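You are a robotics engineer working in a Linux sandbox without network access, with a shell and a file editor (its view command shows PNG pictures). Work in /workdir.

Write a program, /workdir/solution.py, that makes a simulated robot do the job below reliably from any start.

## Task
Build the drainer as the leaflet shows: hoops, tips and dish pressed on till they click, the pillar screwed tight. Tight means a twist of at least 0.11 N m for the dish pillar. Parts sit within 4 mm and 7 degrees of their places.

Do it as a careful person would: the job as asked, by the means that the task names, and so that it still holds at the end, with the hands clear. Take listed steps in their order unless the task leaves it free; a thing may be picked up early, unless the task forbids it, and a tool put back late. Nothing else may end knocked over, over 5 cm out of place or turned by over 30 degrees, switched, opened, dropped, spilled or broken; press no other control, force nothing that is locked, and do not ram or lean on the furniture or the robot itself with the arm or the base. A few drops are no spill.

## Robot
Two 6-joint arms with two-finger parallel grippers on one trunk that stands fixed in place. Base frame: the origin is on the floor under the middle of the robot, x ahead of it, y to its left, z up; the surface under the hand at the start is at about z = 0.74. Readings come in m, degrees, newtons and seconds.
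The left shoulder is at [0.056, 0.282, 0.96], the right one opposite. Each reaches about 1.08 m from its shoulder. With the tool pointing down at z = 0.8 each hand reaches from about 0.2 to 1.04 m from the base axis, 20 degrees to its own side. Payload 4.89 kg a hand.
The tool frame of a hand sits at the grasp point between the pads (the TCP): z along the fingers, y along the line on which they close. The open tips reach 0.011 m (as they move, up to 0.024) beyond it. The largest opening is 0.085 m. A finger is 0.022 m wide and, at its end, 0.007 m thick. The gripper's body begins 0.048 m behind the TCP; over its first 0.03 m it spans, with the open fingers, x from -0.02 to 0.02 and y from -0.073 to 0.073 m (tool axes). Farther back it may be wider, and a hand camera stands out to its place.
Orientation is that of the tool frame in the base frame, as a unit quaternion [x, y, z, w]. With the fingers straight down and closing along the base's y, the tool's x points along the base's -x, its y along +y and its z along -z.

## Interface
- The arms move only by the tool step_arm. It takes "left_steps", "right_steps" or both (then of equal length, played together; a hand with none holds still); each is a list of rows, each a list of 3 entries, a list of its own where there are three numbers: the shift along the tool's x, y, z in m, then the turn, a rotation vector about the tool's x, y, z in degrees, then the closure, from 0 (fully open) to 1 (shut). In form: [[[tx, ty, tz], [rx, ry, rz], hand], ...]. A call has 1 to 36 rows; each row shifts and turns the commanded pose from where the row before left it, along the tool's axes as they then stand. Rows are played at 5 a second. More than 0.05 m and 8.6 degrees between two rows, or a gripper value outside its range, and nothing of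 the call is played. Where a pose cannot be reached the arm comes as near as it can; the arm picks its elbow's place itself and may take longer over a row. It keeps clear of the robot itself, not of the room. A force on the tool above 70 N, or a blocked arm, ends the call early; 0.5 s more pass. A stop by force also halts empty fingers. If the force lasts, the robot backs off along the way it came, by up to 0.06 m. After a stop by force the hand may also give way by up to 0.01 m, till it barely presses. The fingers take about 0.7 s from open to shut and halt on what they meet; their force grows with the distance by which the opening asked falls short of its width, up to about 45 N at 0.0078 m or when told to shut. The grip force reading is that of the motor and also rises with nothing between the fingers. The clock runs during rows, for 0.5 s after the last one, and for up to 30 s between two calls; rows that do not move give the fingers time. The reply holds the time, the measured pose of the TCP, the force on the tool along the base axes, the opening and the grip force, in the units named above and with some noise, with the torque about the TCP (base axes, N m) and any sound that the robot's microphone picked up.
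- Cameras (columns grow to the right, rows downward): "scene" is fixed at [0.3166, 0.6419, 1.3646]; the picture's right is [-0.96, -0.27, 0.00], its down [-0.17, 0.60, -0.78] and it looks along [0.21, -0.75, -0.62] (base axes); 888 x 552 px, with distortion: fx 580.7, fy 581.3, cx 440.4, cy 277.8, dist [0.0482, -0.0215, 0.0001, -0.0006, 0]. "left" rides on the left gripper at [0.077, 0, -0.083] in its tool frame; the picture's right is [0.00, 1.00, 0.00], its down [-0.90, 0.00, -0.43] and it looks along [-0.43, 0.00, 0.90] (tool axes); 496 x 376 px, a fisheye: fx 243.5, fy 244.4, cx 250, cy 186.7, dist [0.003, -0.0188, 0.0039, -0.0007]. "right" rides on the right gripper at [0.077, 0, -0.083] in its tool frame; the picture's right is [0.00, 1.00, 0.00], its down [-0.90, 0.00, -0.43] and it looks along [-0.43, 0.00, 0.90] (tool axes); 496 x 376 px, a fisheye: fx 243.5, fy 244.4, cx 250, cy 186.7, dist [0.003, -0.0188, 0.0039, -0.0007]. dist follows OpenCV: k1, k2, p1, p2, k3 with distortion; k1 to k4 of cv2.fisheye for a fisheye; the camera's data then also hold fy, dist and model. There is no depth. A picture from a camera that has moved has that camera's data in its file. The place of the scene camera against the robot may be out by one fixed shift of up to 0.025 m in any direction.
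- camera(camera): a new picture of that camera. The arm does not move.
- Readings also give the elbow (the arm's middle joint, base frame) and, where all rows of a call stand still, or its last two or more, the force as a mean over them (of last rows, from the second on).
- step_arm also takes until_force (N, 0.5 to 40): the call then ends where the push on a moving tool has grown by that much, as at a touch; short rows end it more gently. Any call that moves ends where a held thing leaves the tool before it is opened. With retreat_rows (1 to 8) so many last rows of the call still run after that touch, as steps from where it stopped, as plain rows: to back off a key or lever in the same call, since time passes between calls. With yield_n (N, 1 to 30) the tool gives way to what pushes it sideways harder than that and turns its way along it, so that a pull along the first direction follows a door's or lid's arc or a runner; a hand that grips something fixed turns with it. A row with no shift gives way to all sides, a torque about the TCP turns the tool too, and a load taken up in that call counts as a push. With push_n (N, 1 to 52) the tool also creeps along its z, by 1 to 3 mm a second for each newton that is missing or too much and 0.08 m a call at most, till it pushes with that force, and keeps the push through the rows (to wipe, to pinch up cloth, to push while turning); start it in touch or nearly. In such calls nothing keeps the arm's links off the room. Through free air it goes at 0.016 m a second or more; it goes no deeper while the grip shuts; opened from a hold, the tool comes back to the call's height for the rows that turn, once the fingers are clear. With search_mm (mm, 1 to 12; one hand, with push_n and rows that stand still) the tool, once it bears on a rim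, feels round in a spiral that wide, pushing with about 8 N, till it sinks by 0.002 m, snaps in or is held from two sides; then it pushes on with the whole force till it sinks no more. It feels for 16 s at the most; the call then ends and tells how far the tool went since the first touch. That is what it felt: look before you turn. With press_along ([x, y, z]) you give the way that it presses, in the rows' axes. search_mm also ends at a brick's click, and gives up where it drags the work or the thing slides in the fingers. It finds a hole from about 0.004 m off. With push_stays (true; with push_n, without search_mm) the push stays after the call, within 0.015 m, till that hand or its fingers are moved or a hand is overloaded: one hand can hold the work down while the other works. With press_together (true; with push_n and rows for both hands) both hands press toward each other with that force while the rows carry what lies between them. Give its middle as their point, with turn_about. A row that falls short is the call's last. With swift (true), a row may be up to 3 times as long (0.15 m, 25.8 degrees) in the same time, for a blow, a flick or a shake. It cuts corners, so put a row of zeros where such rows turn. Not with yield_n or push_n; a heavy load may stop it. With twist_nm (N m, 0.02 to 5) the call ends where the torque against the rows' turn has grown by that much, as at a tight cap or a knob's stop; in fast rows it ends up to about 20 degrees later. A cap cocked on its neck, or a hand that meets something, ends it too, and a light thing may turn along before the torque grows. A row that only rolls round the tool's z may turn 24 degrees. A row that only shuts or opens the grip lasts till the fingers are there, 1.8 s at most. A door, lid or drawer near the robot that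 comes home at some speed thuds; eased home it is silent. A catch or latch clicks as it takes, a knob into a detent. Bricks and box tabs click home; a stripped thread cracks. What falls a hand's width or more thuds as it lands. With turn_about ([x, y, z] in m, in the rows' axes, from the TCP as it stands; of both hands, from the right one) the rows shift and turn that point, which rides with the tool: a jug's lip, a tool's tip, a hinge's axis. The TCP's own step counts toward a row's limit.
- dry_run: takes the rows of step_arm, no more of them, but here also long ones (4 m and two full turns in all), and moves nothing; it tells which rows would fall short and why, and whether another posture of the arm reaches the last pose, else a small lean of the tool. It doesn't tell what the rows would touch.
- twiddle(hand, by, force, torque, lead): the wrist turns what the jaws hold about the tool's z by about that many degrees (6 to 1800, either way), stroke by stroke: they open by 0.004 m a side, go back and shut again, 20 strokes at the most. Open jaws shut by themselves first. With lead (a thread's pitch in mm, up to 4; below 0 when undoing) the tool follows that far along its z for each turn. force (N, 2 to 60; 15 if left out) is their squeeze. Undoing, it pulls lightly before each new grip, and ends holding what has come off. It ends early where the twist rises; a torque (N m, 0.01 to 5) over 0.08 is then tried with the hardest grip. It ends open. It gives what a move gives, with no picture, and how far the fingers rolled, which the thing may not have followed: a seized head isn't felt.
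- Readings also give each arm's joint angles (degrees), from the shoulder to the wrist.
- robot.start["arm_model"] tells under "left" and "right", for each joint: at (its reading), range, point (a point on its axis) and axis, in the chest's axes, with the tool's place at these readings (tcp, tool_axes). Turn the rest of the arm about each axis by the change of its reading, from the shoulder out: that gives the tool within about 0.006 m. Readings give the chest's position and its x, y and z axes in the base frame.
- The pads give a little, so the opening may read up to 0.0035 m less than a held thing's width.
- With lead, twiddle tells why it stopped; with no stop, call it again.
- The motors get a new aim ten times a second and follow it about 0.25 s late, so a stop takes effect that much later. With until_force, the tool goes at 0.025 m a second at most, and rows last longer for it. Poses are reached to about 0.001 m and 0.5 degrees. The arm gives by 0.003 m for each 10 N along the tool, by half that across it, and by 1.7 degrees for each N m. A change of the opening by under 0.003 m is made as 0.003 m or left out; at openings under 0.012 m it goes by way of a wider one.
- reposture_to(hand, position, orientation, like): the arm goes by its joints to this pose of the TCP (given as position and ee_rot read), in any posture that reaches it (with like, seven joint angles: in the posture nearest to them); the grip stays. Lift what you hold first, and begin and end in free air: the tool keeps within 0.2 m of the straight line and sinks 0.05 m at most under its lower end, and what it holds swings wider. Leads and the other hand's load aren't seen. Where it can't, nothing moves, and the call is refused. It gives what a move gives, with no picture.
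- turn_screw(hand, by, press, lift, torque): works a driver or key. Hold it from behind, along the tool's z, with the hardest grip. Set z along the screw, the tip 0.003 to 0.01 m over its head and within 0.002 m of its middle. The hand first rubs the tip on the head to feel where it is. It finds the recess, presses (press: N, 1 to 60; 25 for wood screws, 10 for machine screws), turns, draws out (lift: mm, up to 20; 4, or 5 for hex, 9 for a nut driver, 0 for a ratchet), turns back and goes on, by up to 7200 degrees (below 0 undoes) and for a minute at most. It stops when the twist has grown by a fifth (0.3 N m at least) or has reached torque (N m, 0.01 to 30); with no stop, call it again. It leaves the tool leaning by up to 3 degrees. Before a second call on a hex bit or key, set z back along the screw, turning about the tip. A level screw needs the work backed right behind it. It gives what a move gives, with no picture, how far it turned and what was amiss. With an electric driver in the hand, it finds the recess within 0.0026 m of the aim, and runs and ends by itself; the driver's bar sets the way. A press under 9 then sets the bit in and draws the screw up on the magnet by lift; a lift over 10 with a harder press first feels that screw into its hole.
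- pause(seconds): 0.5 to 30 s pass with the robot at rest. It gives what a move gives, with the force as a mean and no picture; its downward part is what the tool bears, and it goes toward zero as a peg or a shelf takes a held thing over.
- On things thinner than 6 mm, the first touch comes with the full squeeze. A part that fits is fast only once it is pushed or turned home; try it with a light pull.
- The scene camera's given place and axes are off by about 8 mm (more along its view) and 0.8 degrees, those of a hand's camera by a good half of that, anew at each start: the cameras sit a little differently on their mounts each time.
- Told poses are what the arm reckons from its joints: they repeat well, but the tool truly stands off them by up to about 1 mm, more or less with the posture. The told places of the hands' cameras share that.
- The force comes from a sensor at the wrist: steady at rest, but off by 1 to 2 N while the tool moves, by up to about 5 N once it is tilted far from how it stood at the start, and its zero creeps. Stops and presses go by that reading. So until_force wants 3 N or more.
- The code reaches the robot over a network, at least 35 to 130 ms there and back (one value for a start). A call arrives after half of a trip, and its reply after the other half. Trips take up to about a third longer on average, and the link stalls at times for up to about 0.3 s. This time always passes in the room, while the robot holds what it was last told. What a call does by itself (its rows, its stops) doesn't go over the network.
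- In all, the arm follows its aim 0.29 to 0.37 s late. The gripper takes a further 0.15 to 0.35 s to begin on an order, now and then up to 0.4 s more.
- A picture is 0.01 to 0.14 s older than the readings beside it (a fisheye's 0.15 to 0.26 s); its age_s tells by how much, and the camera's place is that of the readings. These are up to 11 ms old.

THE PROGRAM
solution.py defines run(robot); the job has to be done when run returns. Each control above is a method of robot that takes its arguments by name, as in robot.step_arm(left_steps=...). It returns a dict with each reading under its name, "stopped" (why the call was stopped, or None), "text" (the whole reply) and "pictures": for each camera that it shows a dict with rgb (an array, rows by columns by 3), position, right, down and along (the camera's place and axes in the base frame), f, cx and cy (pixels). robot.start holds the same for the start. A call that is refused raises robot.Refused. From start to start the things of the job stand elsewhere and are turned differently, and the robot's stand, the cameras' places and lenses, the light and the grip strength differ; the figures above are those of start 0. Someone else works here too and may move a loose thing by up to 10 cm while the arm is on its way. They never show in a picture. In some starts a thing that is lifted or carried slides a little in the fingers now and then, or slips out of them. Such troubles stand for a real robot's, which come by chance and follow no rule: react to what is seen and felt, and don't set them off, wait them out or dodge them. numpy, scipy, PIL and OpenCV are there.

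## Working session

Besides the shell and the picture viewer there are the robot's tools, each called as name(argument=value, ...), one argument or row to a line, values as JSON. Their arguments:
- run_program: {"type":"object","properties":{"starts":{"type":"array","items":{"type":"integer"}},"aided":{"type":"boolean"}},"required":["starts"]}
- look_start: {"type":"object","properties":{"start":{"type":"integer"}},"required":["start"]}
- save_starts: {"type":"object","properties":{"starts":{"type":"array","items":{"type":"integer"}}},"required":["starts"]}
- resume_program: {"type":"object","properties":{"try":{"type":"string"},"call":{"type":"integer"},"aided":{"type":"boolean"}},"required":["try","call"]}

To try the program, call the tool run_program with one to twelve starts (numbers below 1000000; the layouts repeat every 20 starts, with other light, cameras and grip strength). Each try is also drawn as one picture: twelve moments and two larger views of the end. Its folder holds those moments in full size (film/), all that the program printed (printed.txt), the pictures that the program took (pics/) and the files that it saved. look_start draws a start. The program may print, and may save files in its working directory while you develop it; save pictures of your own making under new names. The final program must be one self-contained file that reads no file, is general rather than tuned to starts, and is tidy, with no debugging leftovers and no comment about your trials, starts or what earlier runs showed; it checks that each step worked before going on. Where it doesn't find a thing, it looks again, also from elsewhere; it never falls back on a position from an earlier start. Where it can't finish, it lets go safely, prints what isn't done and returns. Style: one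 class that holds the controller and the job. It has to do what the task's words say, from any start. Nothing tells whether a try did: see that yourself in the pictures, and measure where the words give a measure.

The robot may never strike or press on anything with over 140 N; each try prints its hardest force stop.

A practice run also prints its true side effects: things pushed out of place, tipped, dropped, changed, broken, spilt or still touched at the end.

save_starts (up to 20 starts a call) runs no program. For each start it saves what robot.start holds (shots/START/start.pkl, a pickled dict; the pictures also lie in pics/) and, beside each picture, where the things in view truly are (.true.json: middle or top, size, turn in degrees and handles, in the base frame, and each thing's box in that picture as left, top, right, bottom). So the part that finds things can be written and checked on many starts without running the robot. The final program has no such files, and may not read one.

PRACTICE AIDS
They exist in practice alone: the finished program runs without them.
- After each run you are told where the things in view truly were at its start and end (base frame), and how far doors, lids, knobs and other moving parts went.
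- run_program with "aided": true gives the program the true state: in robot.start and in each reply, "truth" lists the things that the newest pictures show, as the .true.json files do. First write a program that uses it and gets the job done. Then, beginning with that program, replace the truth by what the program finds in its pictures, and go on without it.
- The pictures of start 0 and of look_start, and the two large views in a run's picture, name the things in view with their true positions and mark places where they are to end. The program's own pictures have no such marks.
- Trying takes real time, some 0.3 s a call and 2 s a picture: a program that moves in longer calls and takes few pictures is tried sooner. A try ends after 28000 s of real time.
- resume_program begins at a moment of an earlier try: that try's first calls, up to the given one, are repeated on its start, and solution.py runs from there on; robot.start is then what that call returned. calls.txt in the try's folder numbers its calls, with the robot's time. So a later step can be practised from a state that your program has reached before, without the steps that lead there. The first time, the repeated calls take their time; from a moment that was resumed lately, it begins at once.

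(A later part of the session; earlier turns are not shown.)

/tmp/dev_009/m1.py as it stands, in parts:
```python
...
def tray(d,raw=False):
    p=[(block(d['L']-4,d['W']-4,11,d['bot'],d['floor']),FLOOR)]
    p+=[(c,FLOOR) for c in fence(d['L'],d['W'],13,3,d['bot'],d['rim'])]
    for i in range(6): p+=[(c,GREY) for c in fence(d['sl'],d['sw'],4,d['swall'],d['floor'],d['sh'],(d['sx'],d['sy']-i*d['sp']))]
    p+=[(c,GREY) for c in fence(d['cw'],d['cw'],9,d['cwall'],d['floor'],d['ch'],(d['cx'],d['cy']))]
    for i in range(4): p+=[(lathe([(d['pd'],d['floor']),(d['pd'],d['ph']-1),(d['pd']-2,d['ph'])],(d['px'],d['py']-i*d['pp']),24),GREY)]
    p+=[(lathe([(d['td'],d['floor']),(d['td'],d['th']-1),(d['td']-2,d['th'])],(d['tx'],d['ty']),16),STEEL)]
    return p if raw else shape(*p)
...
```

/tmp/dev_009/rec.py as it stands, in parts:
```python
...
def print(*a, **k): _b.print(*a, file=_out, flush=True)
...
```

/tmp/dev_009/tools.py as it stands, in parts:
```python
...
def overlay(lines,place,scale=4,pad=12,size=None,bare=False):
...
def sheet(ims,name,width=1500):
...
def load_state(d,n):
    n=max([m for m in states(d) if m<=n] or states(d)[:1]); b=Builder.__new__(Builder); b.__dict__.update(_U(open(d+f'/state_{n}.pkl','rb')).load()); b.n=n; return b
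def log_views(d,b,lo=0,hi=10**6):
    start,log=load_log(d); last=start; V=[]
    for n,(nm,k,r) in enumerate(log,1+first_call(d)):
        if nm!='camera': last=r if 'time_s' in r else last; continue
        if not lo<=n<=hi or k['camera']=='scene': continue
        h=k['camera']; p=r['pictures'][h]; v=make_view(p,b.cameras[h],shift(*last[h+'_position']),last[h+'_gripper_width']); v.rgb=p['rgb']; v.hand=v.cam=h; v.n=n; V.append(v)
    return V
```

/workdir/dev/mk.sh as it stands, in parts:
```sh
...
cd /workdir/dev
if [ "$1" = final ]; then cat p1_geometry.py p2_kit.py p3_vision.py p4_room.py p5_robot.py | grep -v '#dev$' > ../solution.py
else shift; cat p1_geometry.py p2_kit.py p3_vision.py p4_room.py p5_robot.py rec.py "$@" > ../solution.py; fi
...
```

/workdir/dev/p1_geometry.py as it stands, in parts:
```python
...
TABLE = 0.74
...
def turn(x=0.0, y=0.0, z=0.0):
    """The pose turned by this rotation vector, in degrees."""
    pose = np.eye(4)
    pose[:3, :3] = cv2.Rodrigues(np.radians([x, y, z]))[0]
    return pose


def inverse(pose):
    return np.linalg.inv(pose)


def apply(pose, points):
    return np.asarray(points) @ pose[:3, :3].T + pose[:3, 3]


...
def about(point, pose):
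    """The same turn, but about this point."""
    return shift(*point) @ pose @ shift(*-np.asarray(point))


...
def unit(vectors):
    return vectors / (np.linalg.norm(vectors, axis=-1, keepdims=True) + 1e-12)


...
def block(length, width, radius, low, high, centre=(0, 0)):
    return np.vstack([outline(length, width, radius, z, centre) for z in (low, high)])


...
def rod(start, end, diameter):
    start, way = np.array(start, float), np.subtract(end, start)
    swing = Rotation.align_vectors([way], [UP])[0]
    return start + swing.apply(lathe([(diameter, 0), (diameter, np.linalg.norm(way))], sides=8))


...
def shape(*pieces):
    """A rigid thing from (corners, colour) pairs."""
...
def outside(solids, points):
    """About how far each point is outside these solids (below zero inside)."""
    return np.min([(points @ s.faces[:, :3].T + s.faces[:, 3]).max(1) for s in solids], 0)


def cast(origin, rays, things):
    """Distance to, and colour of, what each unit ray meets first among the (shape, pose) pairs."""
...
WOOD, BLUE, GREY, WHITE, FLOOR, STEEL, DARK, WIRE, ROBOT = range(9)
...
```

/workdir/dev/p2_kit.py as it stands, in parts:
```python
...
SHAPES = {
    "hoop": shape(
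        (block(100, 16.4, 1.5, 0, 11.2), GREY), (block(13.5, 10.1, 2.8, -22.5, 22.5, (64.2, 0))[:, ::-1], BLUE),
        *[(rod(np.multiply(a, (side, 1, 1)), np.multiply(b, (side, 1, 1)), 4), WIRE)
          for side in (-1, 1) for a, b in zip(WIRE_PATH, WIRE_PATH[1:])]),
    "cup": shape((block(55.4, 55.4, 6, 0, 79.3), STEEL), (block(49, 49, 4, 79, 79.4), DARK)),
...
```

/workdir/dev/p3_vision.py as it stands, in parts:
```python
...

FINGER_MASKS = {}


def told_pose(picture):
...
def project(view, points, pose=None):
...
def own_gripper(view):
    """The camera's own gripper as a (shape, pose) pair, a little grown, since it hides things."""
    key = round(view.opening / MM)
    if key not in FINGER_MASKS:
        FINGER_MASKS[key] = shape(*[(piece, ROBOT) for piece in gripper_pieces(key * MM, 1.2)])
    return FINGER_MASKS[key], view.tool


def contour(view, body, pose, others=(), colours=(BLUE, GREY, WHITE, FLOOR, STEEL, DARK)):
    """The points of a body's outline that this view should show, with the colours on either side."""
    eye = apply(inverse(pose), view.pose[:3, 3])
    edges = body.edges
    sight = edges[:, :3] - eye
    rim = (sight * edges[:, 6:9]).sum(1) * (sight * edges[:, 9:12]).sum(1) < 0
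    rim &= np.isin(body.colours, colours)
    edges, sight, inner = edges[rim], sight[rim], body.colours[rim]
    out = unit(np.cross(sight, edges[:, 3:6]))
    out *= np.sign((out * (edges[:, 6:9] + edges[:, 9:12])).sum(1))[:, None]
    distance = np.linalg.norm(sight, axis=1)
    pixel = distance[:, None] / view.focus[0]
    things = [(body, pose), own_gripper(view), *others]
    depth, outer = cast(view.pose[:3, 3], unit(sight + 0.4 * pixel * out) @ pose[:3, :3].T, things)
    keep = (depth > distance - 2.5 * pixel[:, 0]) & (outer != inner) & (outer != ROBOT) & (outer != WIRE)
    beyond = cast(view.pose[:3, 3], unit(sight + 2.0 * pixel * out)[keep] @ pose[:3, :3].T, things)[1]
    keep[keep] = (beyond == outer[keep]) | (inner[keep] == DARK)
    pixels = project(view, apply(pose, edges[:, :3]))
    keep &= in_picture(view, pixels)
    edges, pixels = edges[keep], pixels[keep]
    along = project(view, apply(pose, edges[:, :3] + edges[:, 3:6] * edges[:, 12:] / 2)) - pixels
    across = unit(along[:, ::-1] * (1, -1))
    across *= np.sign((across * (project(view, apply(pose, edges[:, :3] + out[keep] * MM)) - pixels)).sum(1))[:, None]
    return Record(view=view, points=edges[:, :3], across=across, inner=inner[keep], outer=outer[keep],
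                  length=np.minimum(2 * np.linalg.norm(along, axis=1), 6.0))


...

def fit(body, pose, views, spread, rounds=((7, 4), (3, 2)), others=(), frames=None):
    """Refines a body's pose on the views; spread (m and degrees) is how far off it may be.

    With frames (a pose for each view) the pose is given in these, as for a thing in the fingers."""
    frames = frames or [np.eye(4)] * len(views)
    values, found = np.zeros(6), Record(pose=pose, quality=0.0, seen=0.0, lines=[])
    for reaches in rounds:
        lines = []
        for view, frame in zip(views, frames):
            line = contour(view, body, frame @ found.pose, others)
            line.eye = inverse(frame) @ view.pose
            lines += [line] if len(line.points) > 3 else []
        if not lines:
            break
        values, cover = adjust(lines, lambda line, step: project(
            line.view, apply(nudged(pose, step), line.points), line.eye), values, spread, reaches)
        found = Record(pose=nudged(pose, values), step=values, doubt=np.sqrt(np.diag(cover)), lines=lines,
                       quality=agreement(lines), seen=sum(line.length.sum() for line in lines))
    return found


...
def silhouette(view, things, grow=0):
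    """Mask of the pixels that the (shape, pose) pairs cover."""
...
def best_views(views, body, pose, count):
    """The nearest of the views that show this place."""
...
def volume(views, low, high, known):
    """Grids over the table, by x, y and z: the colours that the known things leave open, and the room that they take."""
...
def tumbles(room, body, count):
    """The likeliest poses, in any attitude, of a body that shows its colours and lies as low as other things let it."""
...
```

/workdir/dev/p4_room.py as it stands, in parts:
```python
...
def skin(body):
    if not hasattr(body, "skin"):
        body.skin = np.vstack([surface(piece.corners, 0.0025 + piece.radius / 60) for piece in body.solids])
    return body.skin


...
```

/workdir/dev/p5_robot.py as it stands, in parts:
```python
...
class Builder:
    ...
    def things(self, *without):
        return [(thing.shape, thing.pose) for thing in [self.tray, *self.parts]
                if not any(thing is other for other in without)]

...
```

View /workdir/v/s.png

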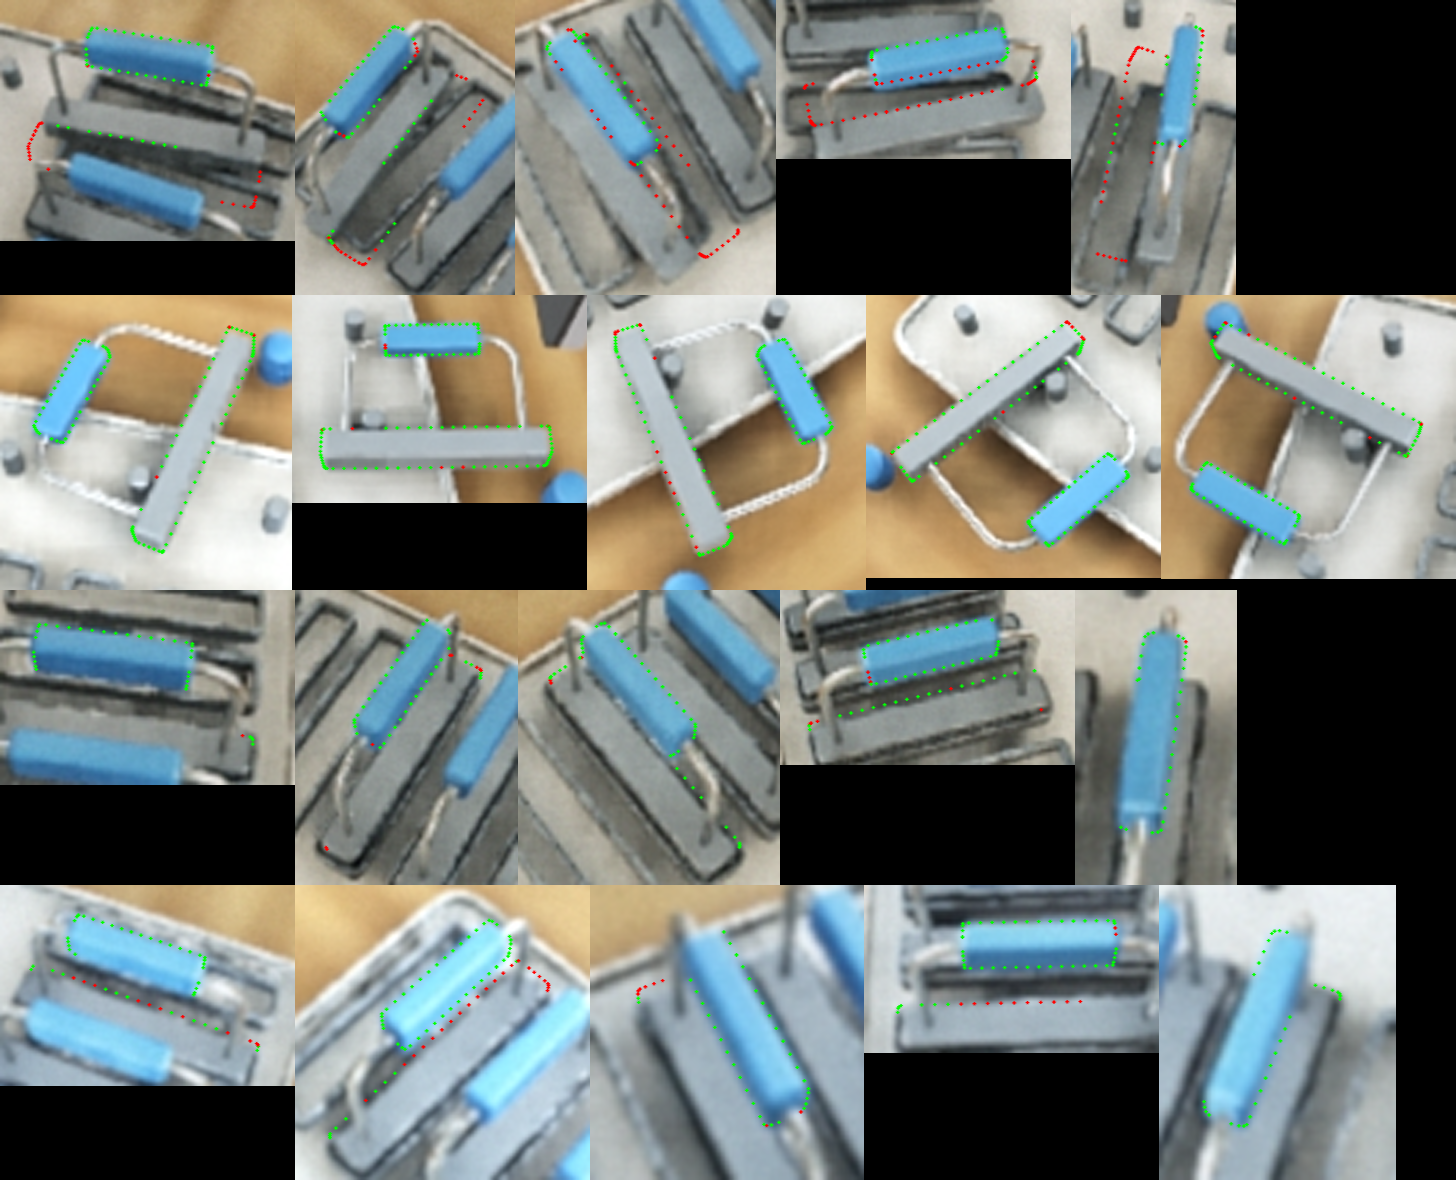

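```bash
cd /workdir/dev; python - <<'EOF'
s=open('p3_vision.py').read()
def sub(a,b):
    global s
    assert s.count(a)==1,(s.count(a),a)
    s=s.replace(a,b)
sub('''def contour(view, body, pose, others=(), colours=(BLUE, GREY, WHITE, FLOOR, STEEL, DARK)):
    """The points of a body's outline that this view should show, with the colours on either side."""
''','''def contour(view, body, pose, others=(), colours=COLOURS):
    """The points of a body's outline that this view should show, with the colours on either side.

    With WIRE among the colours the outline is whole: it takes in the stretches where only the shading differs."""
''')
sub('''FINGER_MASKS = {}
''','''FINGER_MASKS = {}
COLOURS = (BLUE, GREY, WHITE, FLOOR, STEEL, DARK)
''')
sub('''    keep = (depth > distance - 2.5 * pixel[:, 0]) & (outer != inner) & (outer != ROBOT) & (outer != WIRE)
    beyond = cast(view.pose[:3, 3], unit(sight + 2.0 * pixel * out)[keep] @ pose[:3, :3].T, things)[1]
    keep[keep] = (beyond == outer[keep]) | (inner[keep] == DARK)
''','''    keep = (depth > distance - 2.5 * pixel[:, 0]) & (outer != ROBOT) & (outer != WIRE)
    if WIRE in colours:
        keep &= cast(view.pose[:3, 3], unit(sight + 0.4 * pixel * out) @ pose[:3, :3].T, things[:1])[1] != inner
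        outer = np.where((inner != BLUE) & np.isin(outer, (GREY, FLOOR)) | (outer == inner), STEEL, outer)
    else:
        keep &= outer != inner
        beyond = cast(view.pose[:3, 3], unit(sight + 2.0 * pixel * out)[keep] @ pose[:3, :3].T, things)[1]
        keep[keep] = (beyond == outer[keep]) | (inner[keep] == DARK)
''')
sub('''others=(), frames=None):''','''others=(), frames=None, colours=COLOURS):''')
sub('''frame @ found.pose, others)''','''frame @ found.pose, others, colours)''')
open('p3_vision.py','w').write(s)
EOF
cat > t19.py <<'EOF'
exec(open('/workdir/dev/tools.py').read())
np.set_printoptions(suppress=True,precision=3,linewidth=200)
CASES=[('007_start1',146,157),('007_start3',68,79),('009_start4',83,94),('009_start12',112,123)]
ims=[]
def support(body,pose,known):
    P=apply(pose,skin(body)); d=P[:,2]-TABLE
    for b,T in known:
        if np.linalg.norm(apply(T,b.middle)-apply(pose,body.middle))<b.radius+body.radius: d=np.minimum(d,outside(b.solids,apply(inverse(T),P)))
    return d,P
def smooth(body,pose,V,known):
    out=[]
    for v in V:
        g=np.log(v.image[...,:3].mean(2)+30); G=np.hypot(cv2.Sobel(g,-1,1,0),cv2.Sobel(g,-1,0,1))/8
        m=silhouette(v,[(Record(solids=body.solids[:1]),pose)]); m=ndimage.binary_erosion(m,iterations=2)&~silhouette(v,[own_gripper(v),(Record(solids=body.solids[1:]),pose)],1)
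        out.append(G[m])
    return np.concatenate(out).mean()
for r,n,m in CASES:
    d='/workdir/runs/'+r; b=load_state(d,m); V=log_views(d,b,n,m); place=load_state(d,n).doubts[-1]
    room=volume(V,place-.2,place+.2,b.things()); body=SHAPES['hoop']
    P=tumbles(room,body,10); print('\n',r)
    f=max((fit(body,p,V,[.003]*3+[5]*3,((5,3),(2.5,2)),b.things(),colours=[BLUE]) for p in P),key=lambda f:f.quality); F=[]
    for a in range(0,360,10):
        p=f.pose@about((0,0,.0642),turn(x=a)); dd,_=support(body,p,b.things())
        if dd.min()<-.006: continue
        g=fit(body,p,V,[.003]*3+[3]*3,((4,3),(2.5,2)),b.things(),colours=COLOURS+(WIRE,)); F.append(g)
        h=fit(body,g.pose,V,[.0003]*3+[.3]*3,((2,),),b.things()); dd,_=support(body,g.pose,b.things())
        L=g.lines; part=lambda c: sum((l.length*l.clear*(np.abs(l.offset)<1.3))[l.inner==c].sum() for l in L)/(1+sum(l.length[l.inner==c].sum() for l in L))
        if g.quality>.4: print('  ',a,(inverse(b.tray.pose)@g.pose)[:3,3],(inverse(b.tray.pose)@g.pose)[:3,2],'q %.2f (b %.2f g %.2f w %.2f) seen %d  old %.2f  pen %.1f smooth %.3f'%(g.quality,part(BLUE),part(GREY),part(WIRE),g.seen,h.quality,dd.min()*1e3,smooth(body,g.pose,V,b.things())))
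    f=max(F,key=lambda f:f.quality); ims+=overlay(f.lines,lambda l:project(l.view,apply(f.pose,l.points)),size=295)
sheet(ims,'/workdir/v/s.png')
EOF
cd ..; python dev/t19.py | grep -v merit | cut -c1-150
```

```text
 007_start1
   0 [0.015 0.12  0.018] [ 0.018 -0.238  0.971] q 0.49 (b 0.79 g 0.28 w 0.50) seen 2274  old 0.41  pen 2.6 smooth 0.057
   10 [0.016 0.105 0.017] [ 0.001 -0.001  1.   ] q 0.76 (b 0.97 g 0.74 w 0.65) seen 2363  old 0.72  pen 4.0 smooth 0.043
   20 [0.017 0.098 0.017] [-0.027  0.116  0.993] q 0.56 (b 0.94 g 0.31 w 0.56) seen 2239  old 0.50  pen 3.5 smooth 0.059
   30 [0.019 0.086 0.02 ] [-0.044  0.294  0.955] q 0.59 (b 0.74 g 0.63 w 0.46) seen 2215  old 0.49  pen 4.7 smooth 0.064
   40 [0.023 0.075 0.024] [-0.113  0.461  0.88 ] q 0.52 (b 0.70 g 0.47 w 0.46) seen 2370  old 0.46  pen 4.6 smooth 0.057
   50 [0.024 0.066 0.031] [-0.129  0.615  0.778] q 0.47 (b 0.69 g 0.43 w 0.38) seen 2465  old 0.50  pen -1.2 smooth 0.055
   60 [0.024 0.058 0.038] [-0.13   0.729  0.672] q 0.51 (b 0.67 g 0.52 w 0.42) seen 2597  old 0.48  pen -0.0 smooth 0.059
   70 [0.024 0.051 0.047] [-0.131  0.839  0.529] q 0.43 (b 0.67 g 0.31 w 0.40) seen 2527  old 0.48  pen -1.3 smooth 0.067
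   80 [0.024 0.046 0.057] [-0.13   0.917  0.377] q 0.43 (b 0.61 g 0.40 w 0.38) seen 2711  old 0.44  pen -3.2 smooth 0.061
   120 [0.025 0.045 0.101] [-0.137  0.94  -0.313] q 0.40 (b 0.74 g 0.32 w 0.33) seen 3035  old 0.39  pen 11.2 smooth 0.055
   340 [0.011 0.141 0.027] [ 0.08  -0.564  0.822] q 0.40 (b 0.55 g 0.28 w 0.44) seen 2459  old 0.26  pen 8.7 smooth 0.044
   350 [0.014 0.131 0.021] [ 0.035 -0.404  0.914] q 0.48 (b 0.69 g 0.36 w 0.47) seen 2429  old 0.35  pen 3.5 smooth 0.050
 007_start3
   0 [-0.089  0.086  0.021] [-0.178 -0.984 -0.028] q 0.70 (b 0.96 g 0.83 w 0.50) seen 2520  old 0.87  pen -0.9 smooth 0.035
   10 [-0.089  0.086  0.02 ] [-0.185 -0.983 -0.016] q 0.68 (b 0.96 g 0.77 w 0.52) seen 2395  old 0.83  pen -2.0 smooth 0.036
   320 [-0.088  0.073  0.056] [-0.204 -0.788 -0.582] q 0.46 (b 0.84 g 0.38 w 0.37) seen 2401  old 0.46  pen -0.2 smooth 0.050
   330 [-0.088  0.077  0.049] [-0.205 -0.85  -0.486] q 0.44 (b 0.78 g 0.32 w 0.42) seen 2441  old 0.46  pen -0.8 smooth 0.053
   340 [-0.088  0.084  0.032] [-0.199 -0.954 -0.223] q 0.57 (b 0.91 g 0.45 w 0.53) seen 2525  old 0.49  pen -0.3 smooth 0.038
   350 [-0.089  0.086  0.021] [-0.178 -0.983 -0.038] q 0.70 (b 0.90 g 0.84 w 0.51) seen 2532  old 0.86  pen 0.1 smooth 0.035
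 009_start4
   0 [0.03  0.024 0.009] [-0.007 -0.01   1.   ] q 0.79 (b 0.95 g 0.86 w 0.66) seen 1858  old 0.75  pen -1.3 smooth 0.052
   10 [0.03  0.035 0.009] [-0.012 -0.191  0.982] q 0.62 (b 0.85 g 0.51 w 0.58) seen 2212  old 0.52  pen -1.3 smooth 0.068
   20 [0.029 0.042 0.011] [-0.018 -0.301  0.953] q 0.67 (b 0.76 g 0.74 w 0.55) seen 2316  old 0.48  pen -1.0 smooth 0.073
   30 [0.03  0.055 0.018] [-0.022 -0.493  0.87 ] q 0.53 (b 0.72 g 0.50 w 0.46) seen 2468  old 0.46  pen 0.7 smooth 0.047
   40 [0.03  0.063 0.022] [-0.024 -0.605  0.796] q 0.52 (b 0.66 g 0.52 w 0.44) seen 2520  old 0.47  pen 3.5 smooth 0.055
   50 [0.029 0.07  0.03 ] [-0.004 -0.724  0.689] q 0.48 (b 0.70 g 0.46 w 0.39) seen 2686  old 0.38  pen 11.2 smooth 0.058
   60 [0.029 0.078 0.038] [-0.013 -0.842  0.539] q 0.49 (b 0.66 g 0.46 w 0.45) seen 2867  old 0.42  pen 17.5 smooth 0.067
   70 [0.028 0.084 0.05 ] [ 0.011 -0.935  0.355] q 0.46 (b 0.77 g 0.40 w 0.37) seen 2962  old 0.39  pen 21.2 smooth 0.073
   80 [0.03  0.086 0.059] [-0.013 -0.976  0.217] q 0.42 (b 0.73 g 0.39 w 0.32) seen 3044  old 0.38  pen 21.3 smooth 0.075
   110 [0.028 0.083 0.096] [ 0.021 -0.934 -0.358] q 0.40 (b 0.77 g 0.35 w 0.30) seen 3141  old 0.25  pen 20.8 smooth 0.049
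   180 [0.027 0.024 0.137] [ 0.033 -0.01  -0.999] q 0.43 (b 0.92 g 0.27 w 0.40) seen 2479  old 0.32  pen 23.1 smooth 0.068
   190 [0.028 0.014 0.136] [ 0.008  0.143 -0.99 ] q 0.47 (b 0.94 g 0.34 w 0.41) seen 2515  old 0.35  pen 21.8 smooth 0.063
   200 [0.028 0.001 0.133] [ 0.011  0.341 -0.94 ] q 0.41 (b 0.86 g 0.30 w 0.37) seen 2488  old 0.33  pen 21.3 smooth 0.057
   290 [ 0.029 -0.037  0.051] [0.005 0.936 0.351] q 0.44 (b 0.71 g 0.33 w 0.38) seen 2526  old 0.44  pen -1.2 smooth 0.072
   300 [ 0.028 -0.033  0.042] [0.017 0.876 0.482] q 0.50 (b 0.67 g 0.50 w 0.41) seen 2477  old 0.46  pen -1.4 smooth 0.074
   310 [ 0.028 -0.025  0.031] [0.011 0.754 0.656] q 0.51 (b 0.66 g 0.47 w 0.46) seen 2303  old 0.59  pen -1.7 smooth 0.089
   320 [ 0.029 -0.019  0.024] [-0.005  0.649  0.76 ] q 0.51 (b 0.60 g 0.48 w 0.48) seen 2202  old 0.47  pen -1.4 smooth 0.071
   330 [ 0.029 -0.011  0.017] [-0.     0.526  0.85 ] q 0.58 (b 0.55 g 0.71 w 0.49) seen 2201  old 0.58  pen -4.9 smooth 0.047
   340 [0.029 0.004 0.012] [-0.016  0.295  0.955] q 0.65 (b 0.78 g 0.73 w 0.52) seen 1829  old 0.68  pen -2.8 smooth 0.076
   350 [0.029 0.011 0.01 ] [-0.016  0.186  0.982] q 0.59 (b 0.87 g 0.40 w 0.59) seen 2107  old 0.50  pen -1.5 smooth 0.063
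 009_start12
   0 [0.029 0.091 0.01 ] [-0.016 -0.034  0.999] q 0.69 (b 0.98 g 0.65 w 0.55) seen 2170  old 0.78  pen -1.6 smooth 0.053
   10 [0.028 0.108 0.013] [ 0.01  -0.299  0.954] q 0.57 (b 0.56 g 0.68 w 0.47) seen 2269  old 0.60  pen -0.7 smooth 0.066
   20 [0.028 0.115 0.017] [ 0.007 -0.385  0.923] q 0.45 (b 0.64 g 0.42 w 0.36) seen 2349  old 0.42  pen 1.8 smooth 0.059
   30 [0.029 0.127 0.023] [-0.003 -0.59   0.807] q 0.51 (b 0.63 g 0.57 w 0.41) seen 2415  old 0.47  pen 5.7 smooth 0.040
   40 [0.03  0.136 0.03 ] [-0.007 -0.723  0.691] q 0.46 (b 0.64 g 0.43 w 0.40) seen 2587  old 0.36  pen 10.3 smooth 0.038
   50 [0.029 0.142 0.037] [ 0.001 -0.813  0.583] q 0.43 (b 0.75 g 0.33 w 0.37) seen 2734  old 0.35  pen 17.7 smooth 0.039
   280 [0.027 0.027 0.057] [0.018 0.962 0.273] q 0.44 (b 0.72 g 0.45 w 0.31) seen 2370  old 0.54  pen -1.2 smooth 0.062
   290 [0.028 0.031 0.048] [0.005 0.914 0.405] q 0.46 (b 0.74 g 0.45 w 0.33) seen 2373  old 0.57  pen -1.4 smooth 0.058
   300 [0.027 0.034 0.041] [0.02  0.862 0.507] q 0.41 (b 0.72 g 0.29 w 0.34) seen 2315  old 0.51  pen -1.6 smooth 0.061
   310 [0.028 0.044 0.03 ] [0.009 0.698 0.716] q 0.44 (b 0.71 g 0.30 w 0.39) seen 2185  old 0.50  pen -1.5 smooth 0.068
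   320 [0.028 0.053 0.022] [0.004 0.552 0.834] q 0.58 (b 0.80 g 0.64 w 0.40) seen 2168  old 0.64  pen -1.9 smooth 0.046
   330 [0.028 0.06  0.018] [0.007 0.445 0.896] q 0.52 (b 0.87 g 0.38 w 0.41) seen 2048  old 0.76  pen -2.1 smooth 0.053
   340 [0.028 0.07  0.013] [0.002 0.298 0.955] q 0.61 (b 0.80 g 0.61 w 0.48) seen 1872  old 0.71  pen -2.4 smooth 0.080
   350 [0.027 0.088 0.011] [0.024 0.017 1.   ] q 0.75 (b 0.97 g 0.84 w 0.55) seen 2082  old 0.77  pen -1.1 smooth 0.044
```

View /workdir/v/s.png

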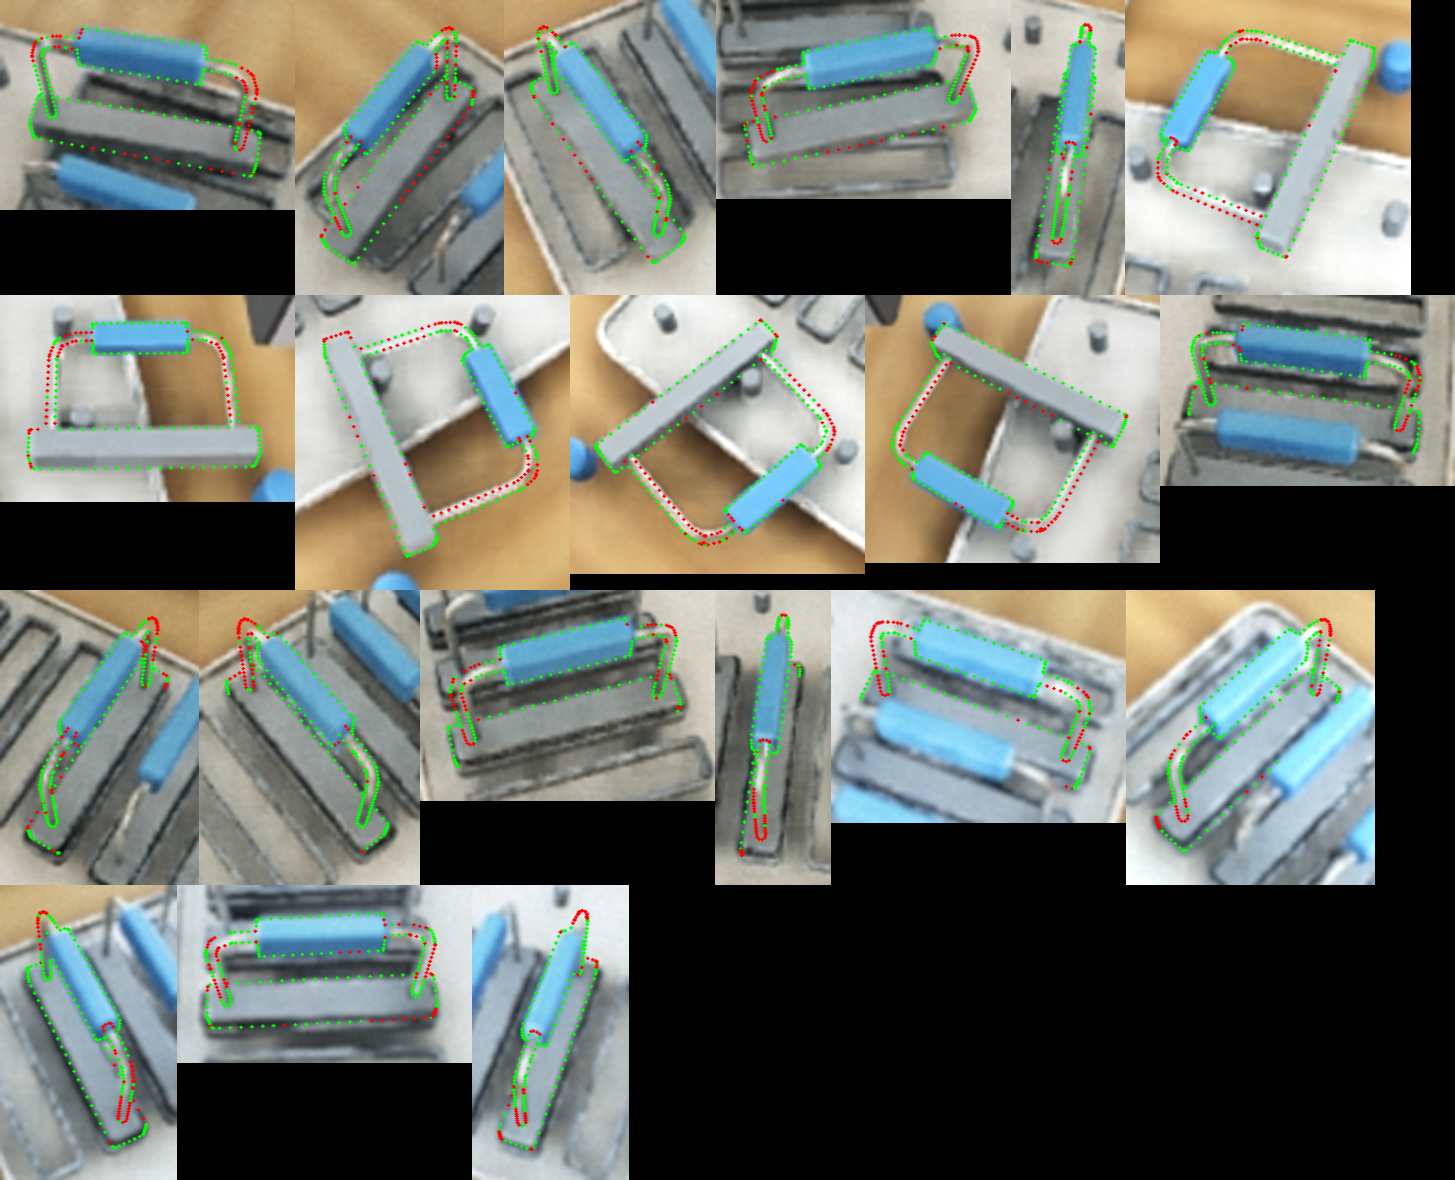

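```bash
cd /workdir; grep -h "height" runs/007_start1/log.txt runs/006_start*/*.txt runs/005_start*/*.txt 2>/dev/null | awk '{print}' | head -30; cat > dev/m5.py <<'EOF'
exec(open('/workdir/dev/tools.py').read())
np.set_printoptions(suppress=True,precision=3,linewidth=200)
import scipy.optimize as so
def hoop(x,top,r,d,cz=64.2):
    path=[(x,0,10)]+[(x-r+r*np.cos(a),0,top-r+r*np.sin(a)) for a in np.radians([0,30,60,90])]+[(22,0,top)]
    return shape((block(100,16.4,1.5,0,11.2),GREY),(block(13.5,10.1,2.8,-22.5,22.5,(cz,0))[:,::-1],BLUE),*[(rod(np.multiply(a,(s,1,1)),np.multiply(b,(s,1,1)),d),WIRE) for s in (-1,1) for a,b in zip(path,path[1:])])
data=[]
d='/workdir/runs/007_start3'; b=load_state(d,79); V=log_views(d,b,68,79)
room=volume(V,np.array([.4,-.1]),np.array([.8,.3]),b.things()); body=SHAPES['hoop']
f=max((fit(body,p,V,[.003]*3+[5]*3,((5,3),(2.5,2)),b.things()) for p in tumbles(room,body,5)),key=lambda f:f.quality); data.append((f.pose,V,b.things()))
for r,n,m in [('007_start3',68,79),('009_start4',83,94),('007_start1',146,157)]:
    d='/workdir/runs/'+r; b=load_state(d,m); V=log_views(d,b,n,m)
    for p in b.parts:
        if p.kind=='hoop' and not p.site and len(best_views(V,p.shape,p.pose,5))>2: data.append((p.pose,best_views(V,p.shape,p.pose,3),b.things(p)))
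print(len(data))
def score(*x):
    B=hoop(*x); g=t=0
    for pose,V,K in data:
        f=fit(B,pose,V,[.001]*3+[1]*3,((2.5,2),),K,colours=COLOURS+(WIRE,))
        for l in f.lines: k=l.inner==WIRE; g+=(l.length*l.clear*np.exp(-(l.offset/.9)**2))[k].sum(); t+=l.length[k].sum()
    return g/t
x=[40.5,64.3,12,4]
for rep in range(2):
  for k,vals in enumerate([np.arange(39,42.1,.5),np.arange(62.5,66.1,.5),np.arange(8,18,1.5),np.arange(3,5.6,.5)]):
    S=[score(*x[:k],v,*x[k+1:]) for v in vals]; x[k]=vals[np.argmax(S)]; print(k,vals,np.round(S,3))
print(x)
EOF
python dev/m5.py | grep -v merit
```

```text
   height [-0.1 -0.6  6.4] [0.7, 0.1, -0.3] False
   height [-0.1 -0.2  1.5] [0.7, 0.0, 0.9] False
   height [-0.8 -0.4  6.8] [0.7, 0.0, 0.4] False
   height [-0.2 -0.3  2. ] [-0.7, -0.2, 2.2] False
   height [-0.3  0.4  6. ] [0.1, -0.8, 1.0] False
   height [-0.1 -0.   2.6] [0.0, 0.4, -6.2] True
   height [-0.5 -0.1 10.4] [-0.4, -0.3, 0.8] False
   height [-0.5 -0.2 10.4] [0.3, 0.3, 0.0] False
   height [-1.3 -0.2  4.5] [0.0, 1.0, 1.4] False
   height [-0.5  0.2  6. ] [-0.5, 0.4, 0.6] False
   height [-0.7  0.2  5.9] [-2.2, 0.8, 1.5] False
   height [-4.2  1.   0.8] [3.7, -3.1, 6.8] False
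   height [ 0.5 -0.7  4.3] [0.6, -0.5, 1.1] False
   height [ 0.5 -0.9  4.2] [0.5, -0.6, 1.8] False
   height [ 0.2 -0.9  2.4] [2.9, -1.6, 7.7] False
   height [ 0.  -0.3  4.1] [0.0, -0.6, 0.2] False
   height [ 0.4 -0.4  4.2] [0.1, -0.1, 0.7] False
   height [3.4 0.5 0.2] [0.7, -2.1, 7.1] False
   height [-0.1  0.1 -2.7] [0.9, 0.7, 0.8] False
   height [0.2 0.1 6.7] [-0.1, 0.3, -0.5] False
   height [-0.2  0.5  0.6] [-2.3, 0.9, -1.1] True
   height [ 0.1 -0.3  4.1] [-0.1, -0.1, 1.3] False
   height [0.5 0.  4.2] [0.2, -0.5, 0.7] False
   height [1.4 1.1 0.2] [3.1, -0.6, 8.3] False
   height [-0.  -0.1  4.4] [-0.6, -0.1, 1.4] False
   height [ 0.1 -0.3  4.4] [0.2, 0.1, 0.7] False
   height [-1.5  0.8  0.6] [-2.1, -3.5, 8.1] False
   height [0.1 0.1 1.4] [0.9, 1.0, 1.6] False
   height [0.1 0.2 4.7] [-0.3, -0.6, 0.6] False
   height [-0.3  0.1  4.4] [-0.3, -0.4, 0.7] False
0 [39.  39.5 40.  40.5 41.  41.5 42. ] [0.452 0.471 0.494 0.481 0.454 0.408 0.35 ]
1 [62.5 63.  63.5 64.  64.5 65.  65.5 66. ] [0.455 0.466 0.481 0.489 0.494 0.492 0.481 0.464]
2 [ 8.   9.5 11.  12.5 14.  15.5 17. ] [0.458 0.476 0.488 0.494 0.49  0.474 0.454]
3 [3.  3.5 4.  4.5 5.  5.5] [0.429 0.474 0.494 0.496 0.476 0.434]
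0 [39.  39.5 40.  40.5 41.  41.5 42. ] [0.461 0.479 0.496 0.484 0.457 0.415 0.35 ]
1 [62.5 63.  63.5 64.  64.5 65.  65.5 66. ] [0.451 0.465 0.485 0.496 0.496 0.491 0.483 0.464]
2 [ 8.   9.5 11.  12.5 14.  15.5 17. ] [0.451 0.471 0.485 0.496 0.495 0.479 0.456]
3 [3.  3.5 4.  4.5 5.  5.5] [0.429 0.474 0.494 0.496 0.476 0.434]
[np.float64(40.0), np.float64(64.5), np.float64(12.5), np.float64(4.5)]
```

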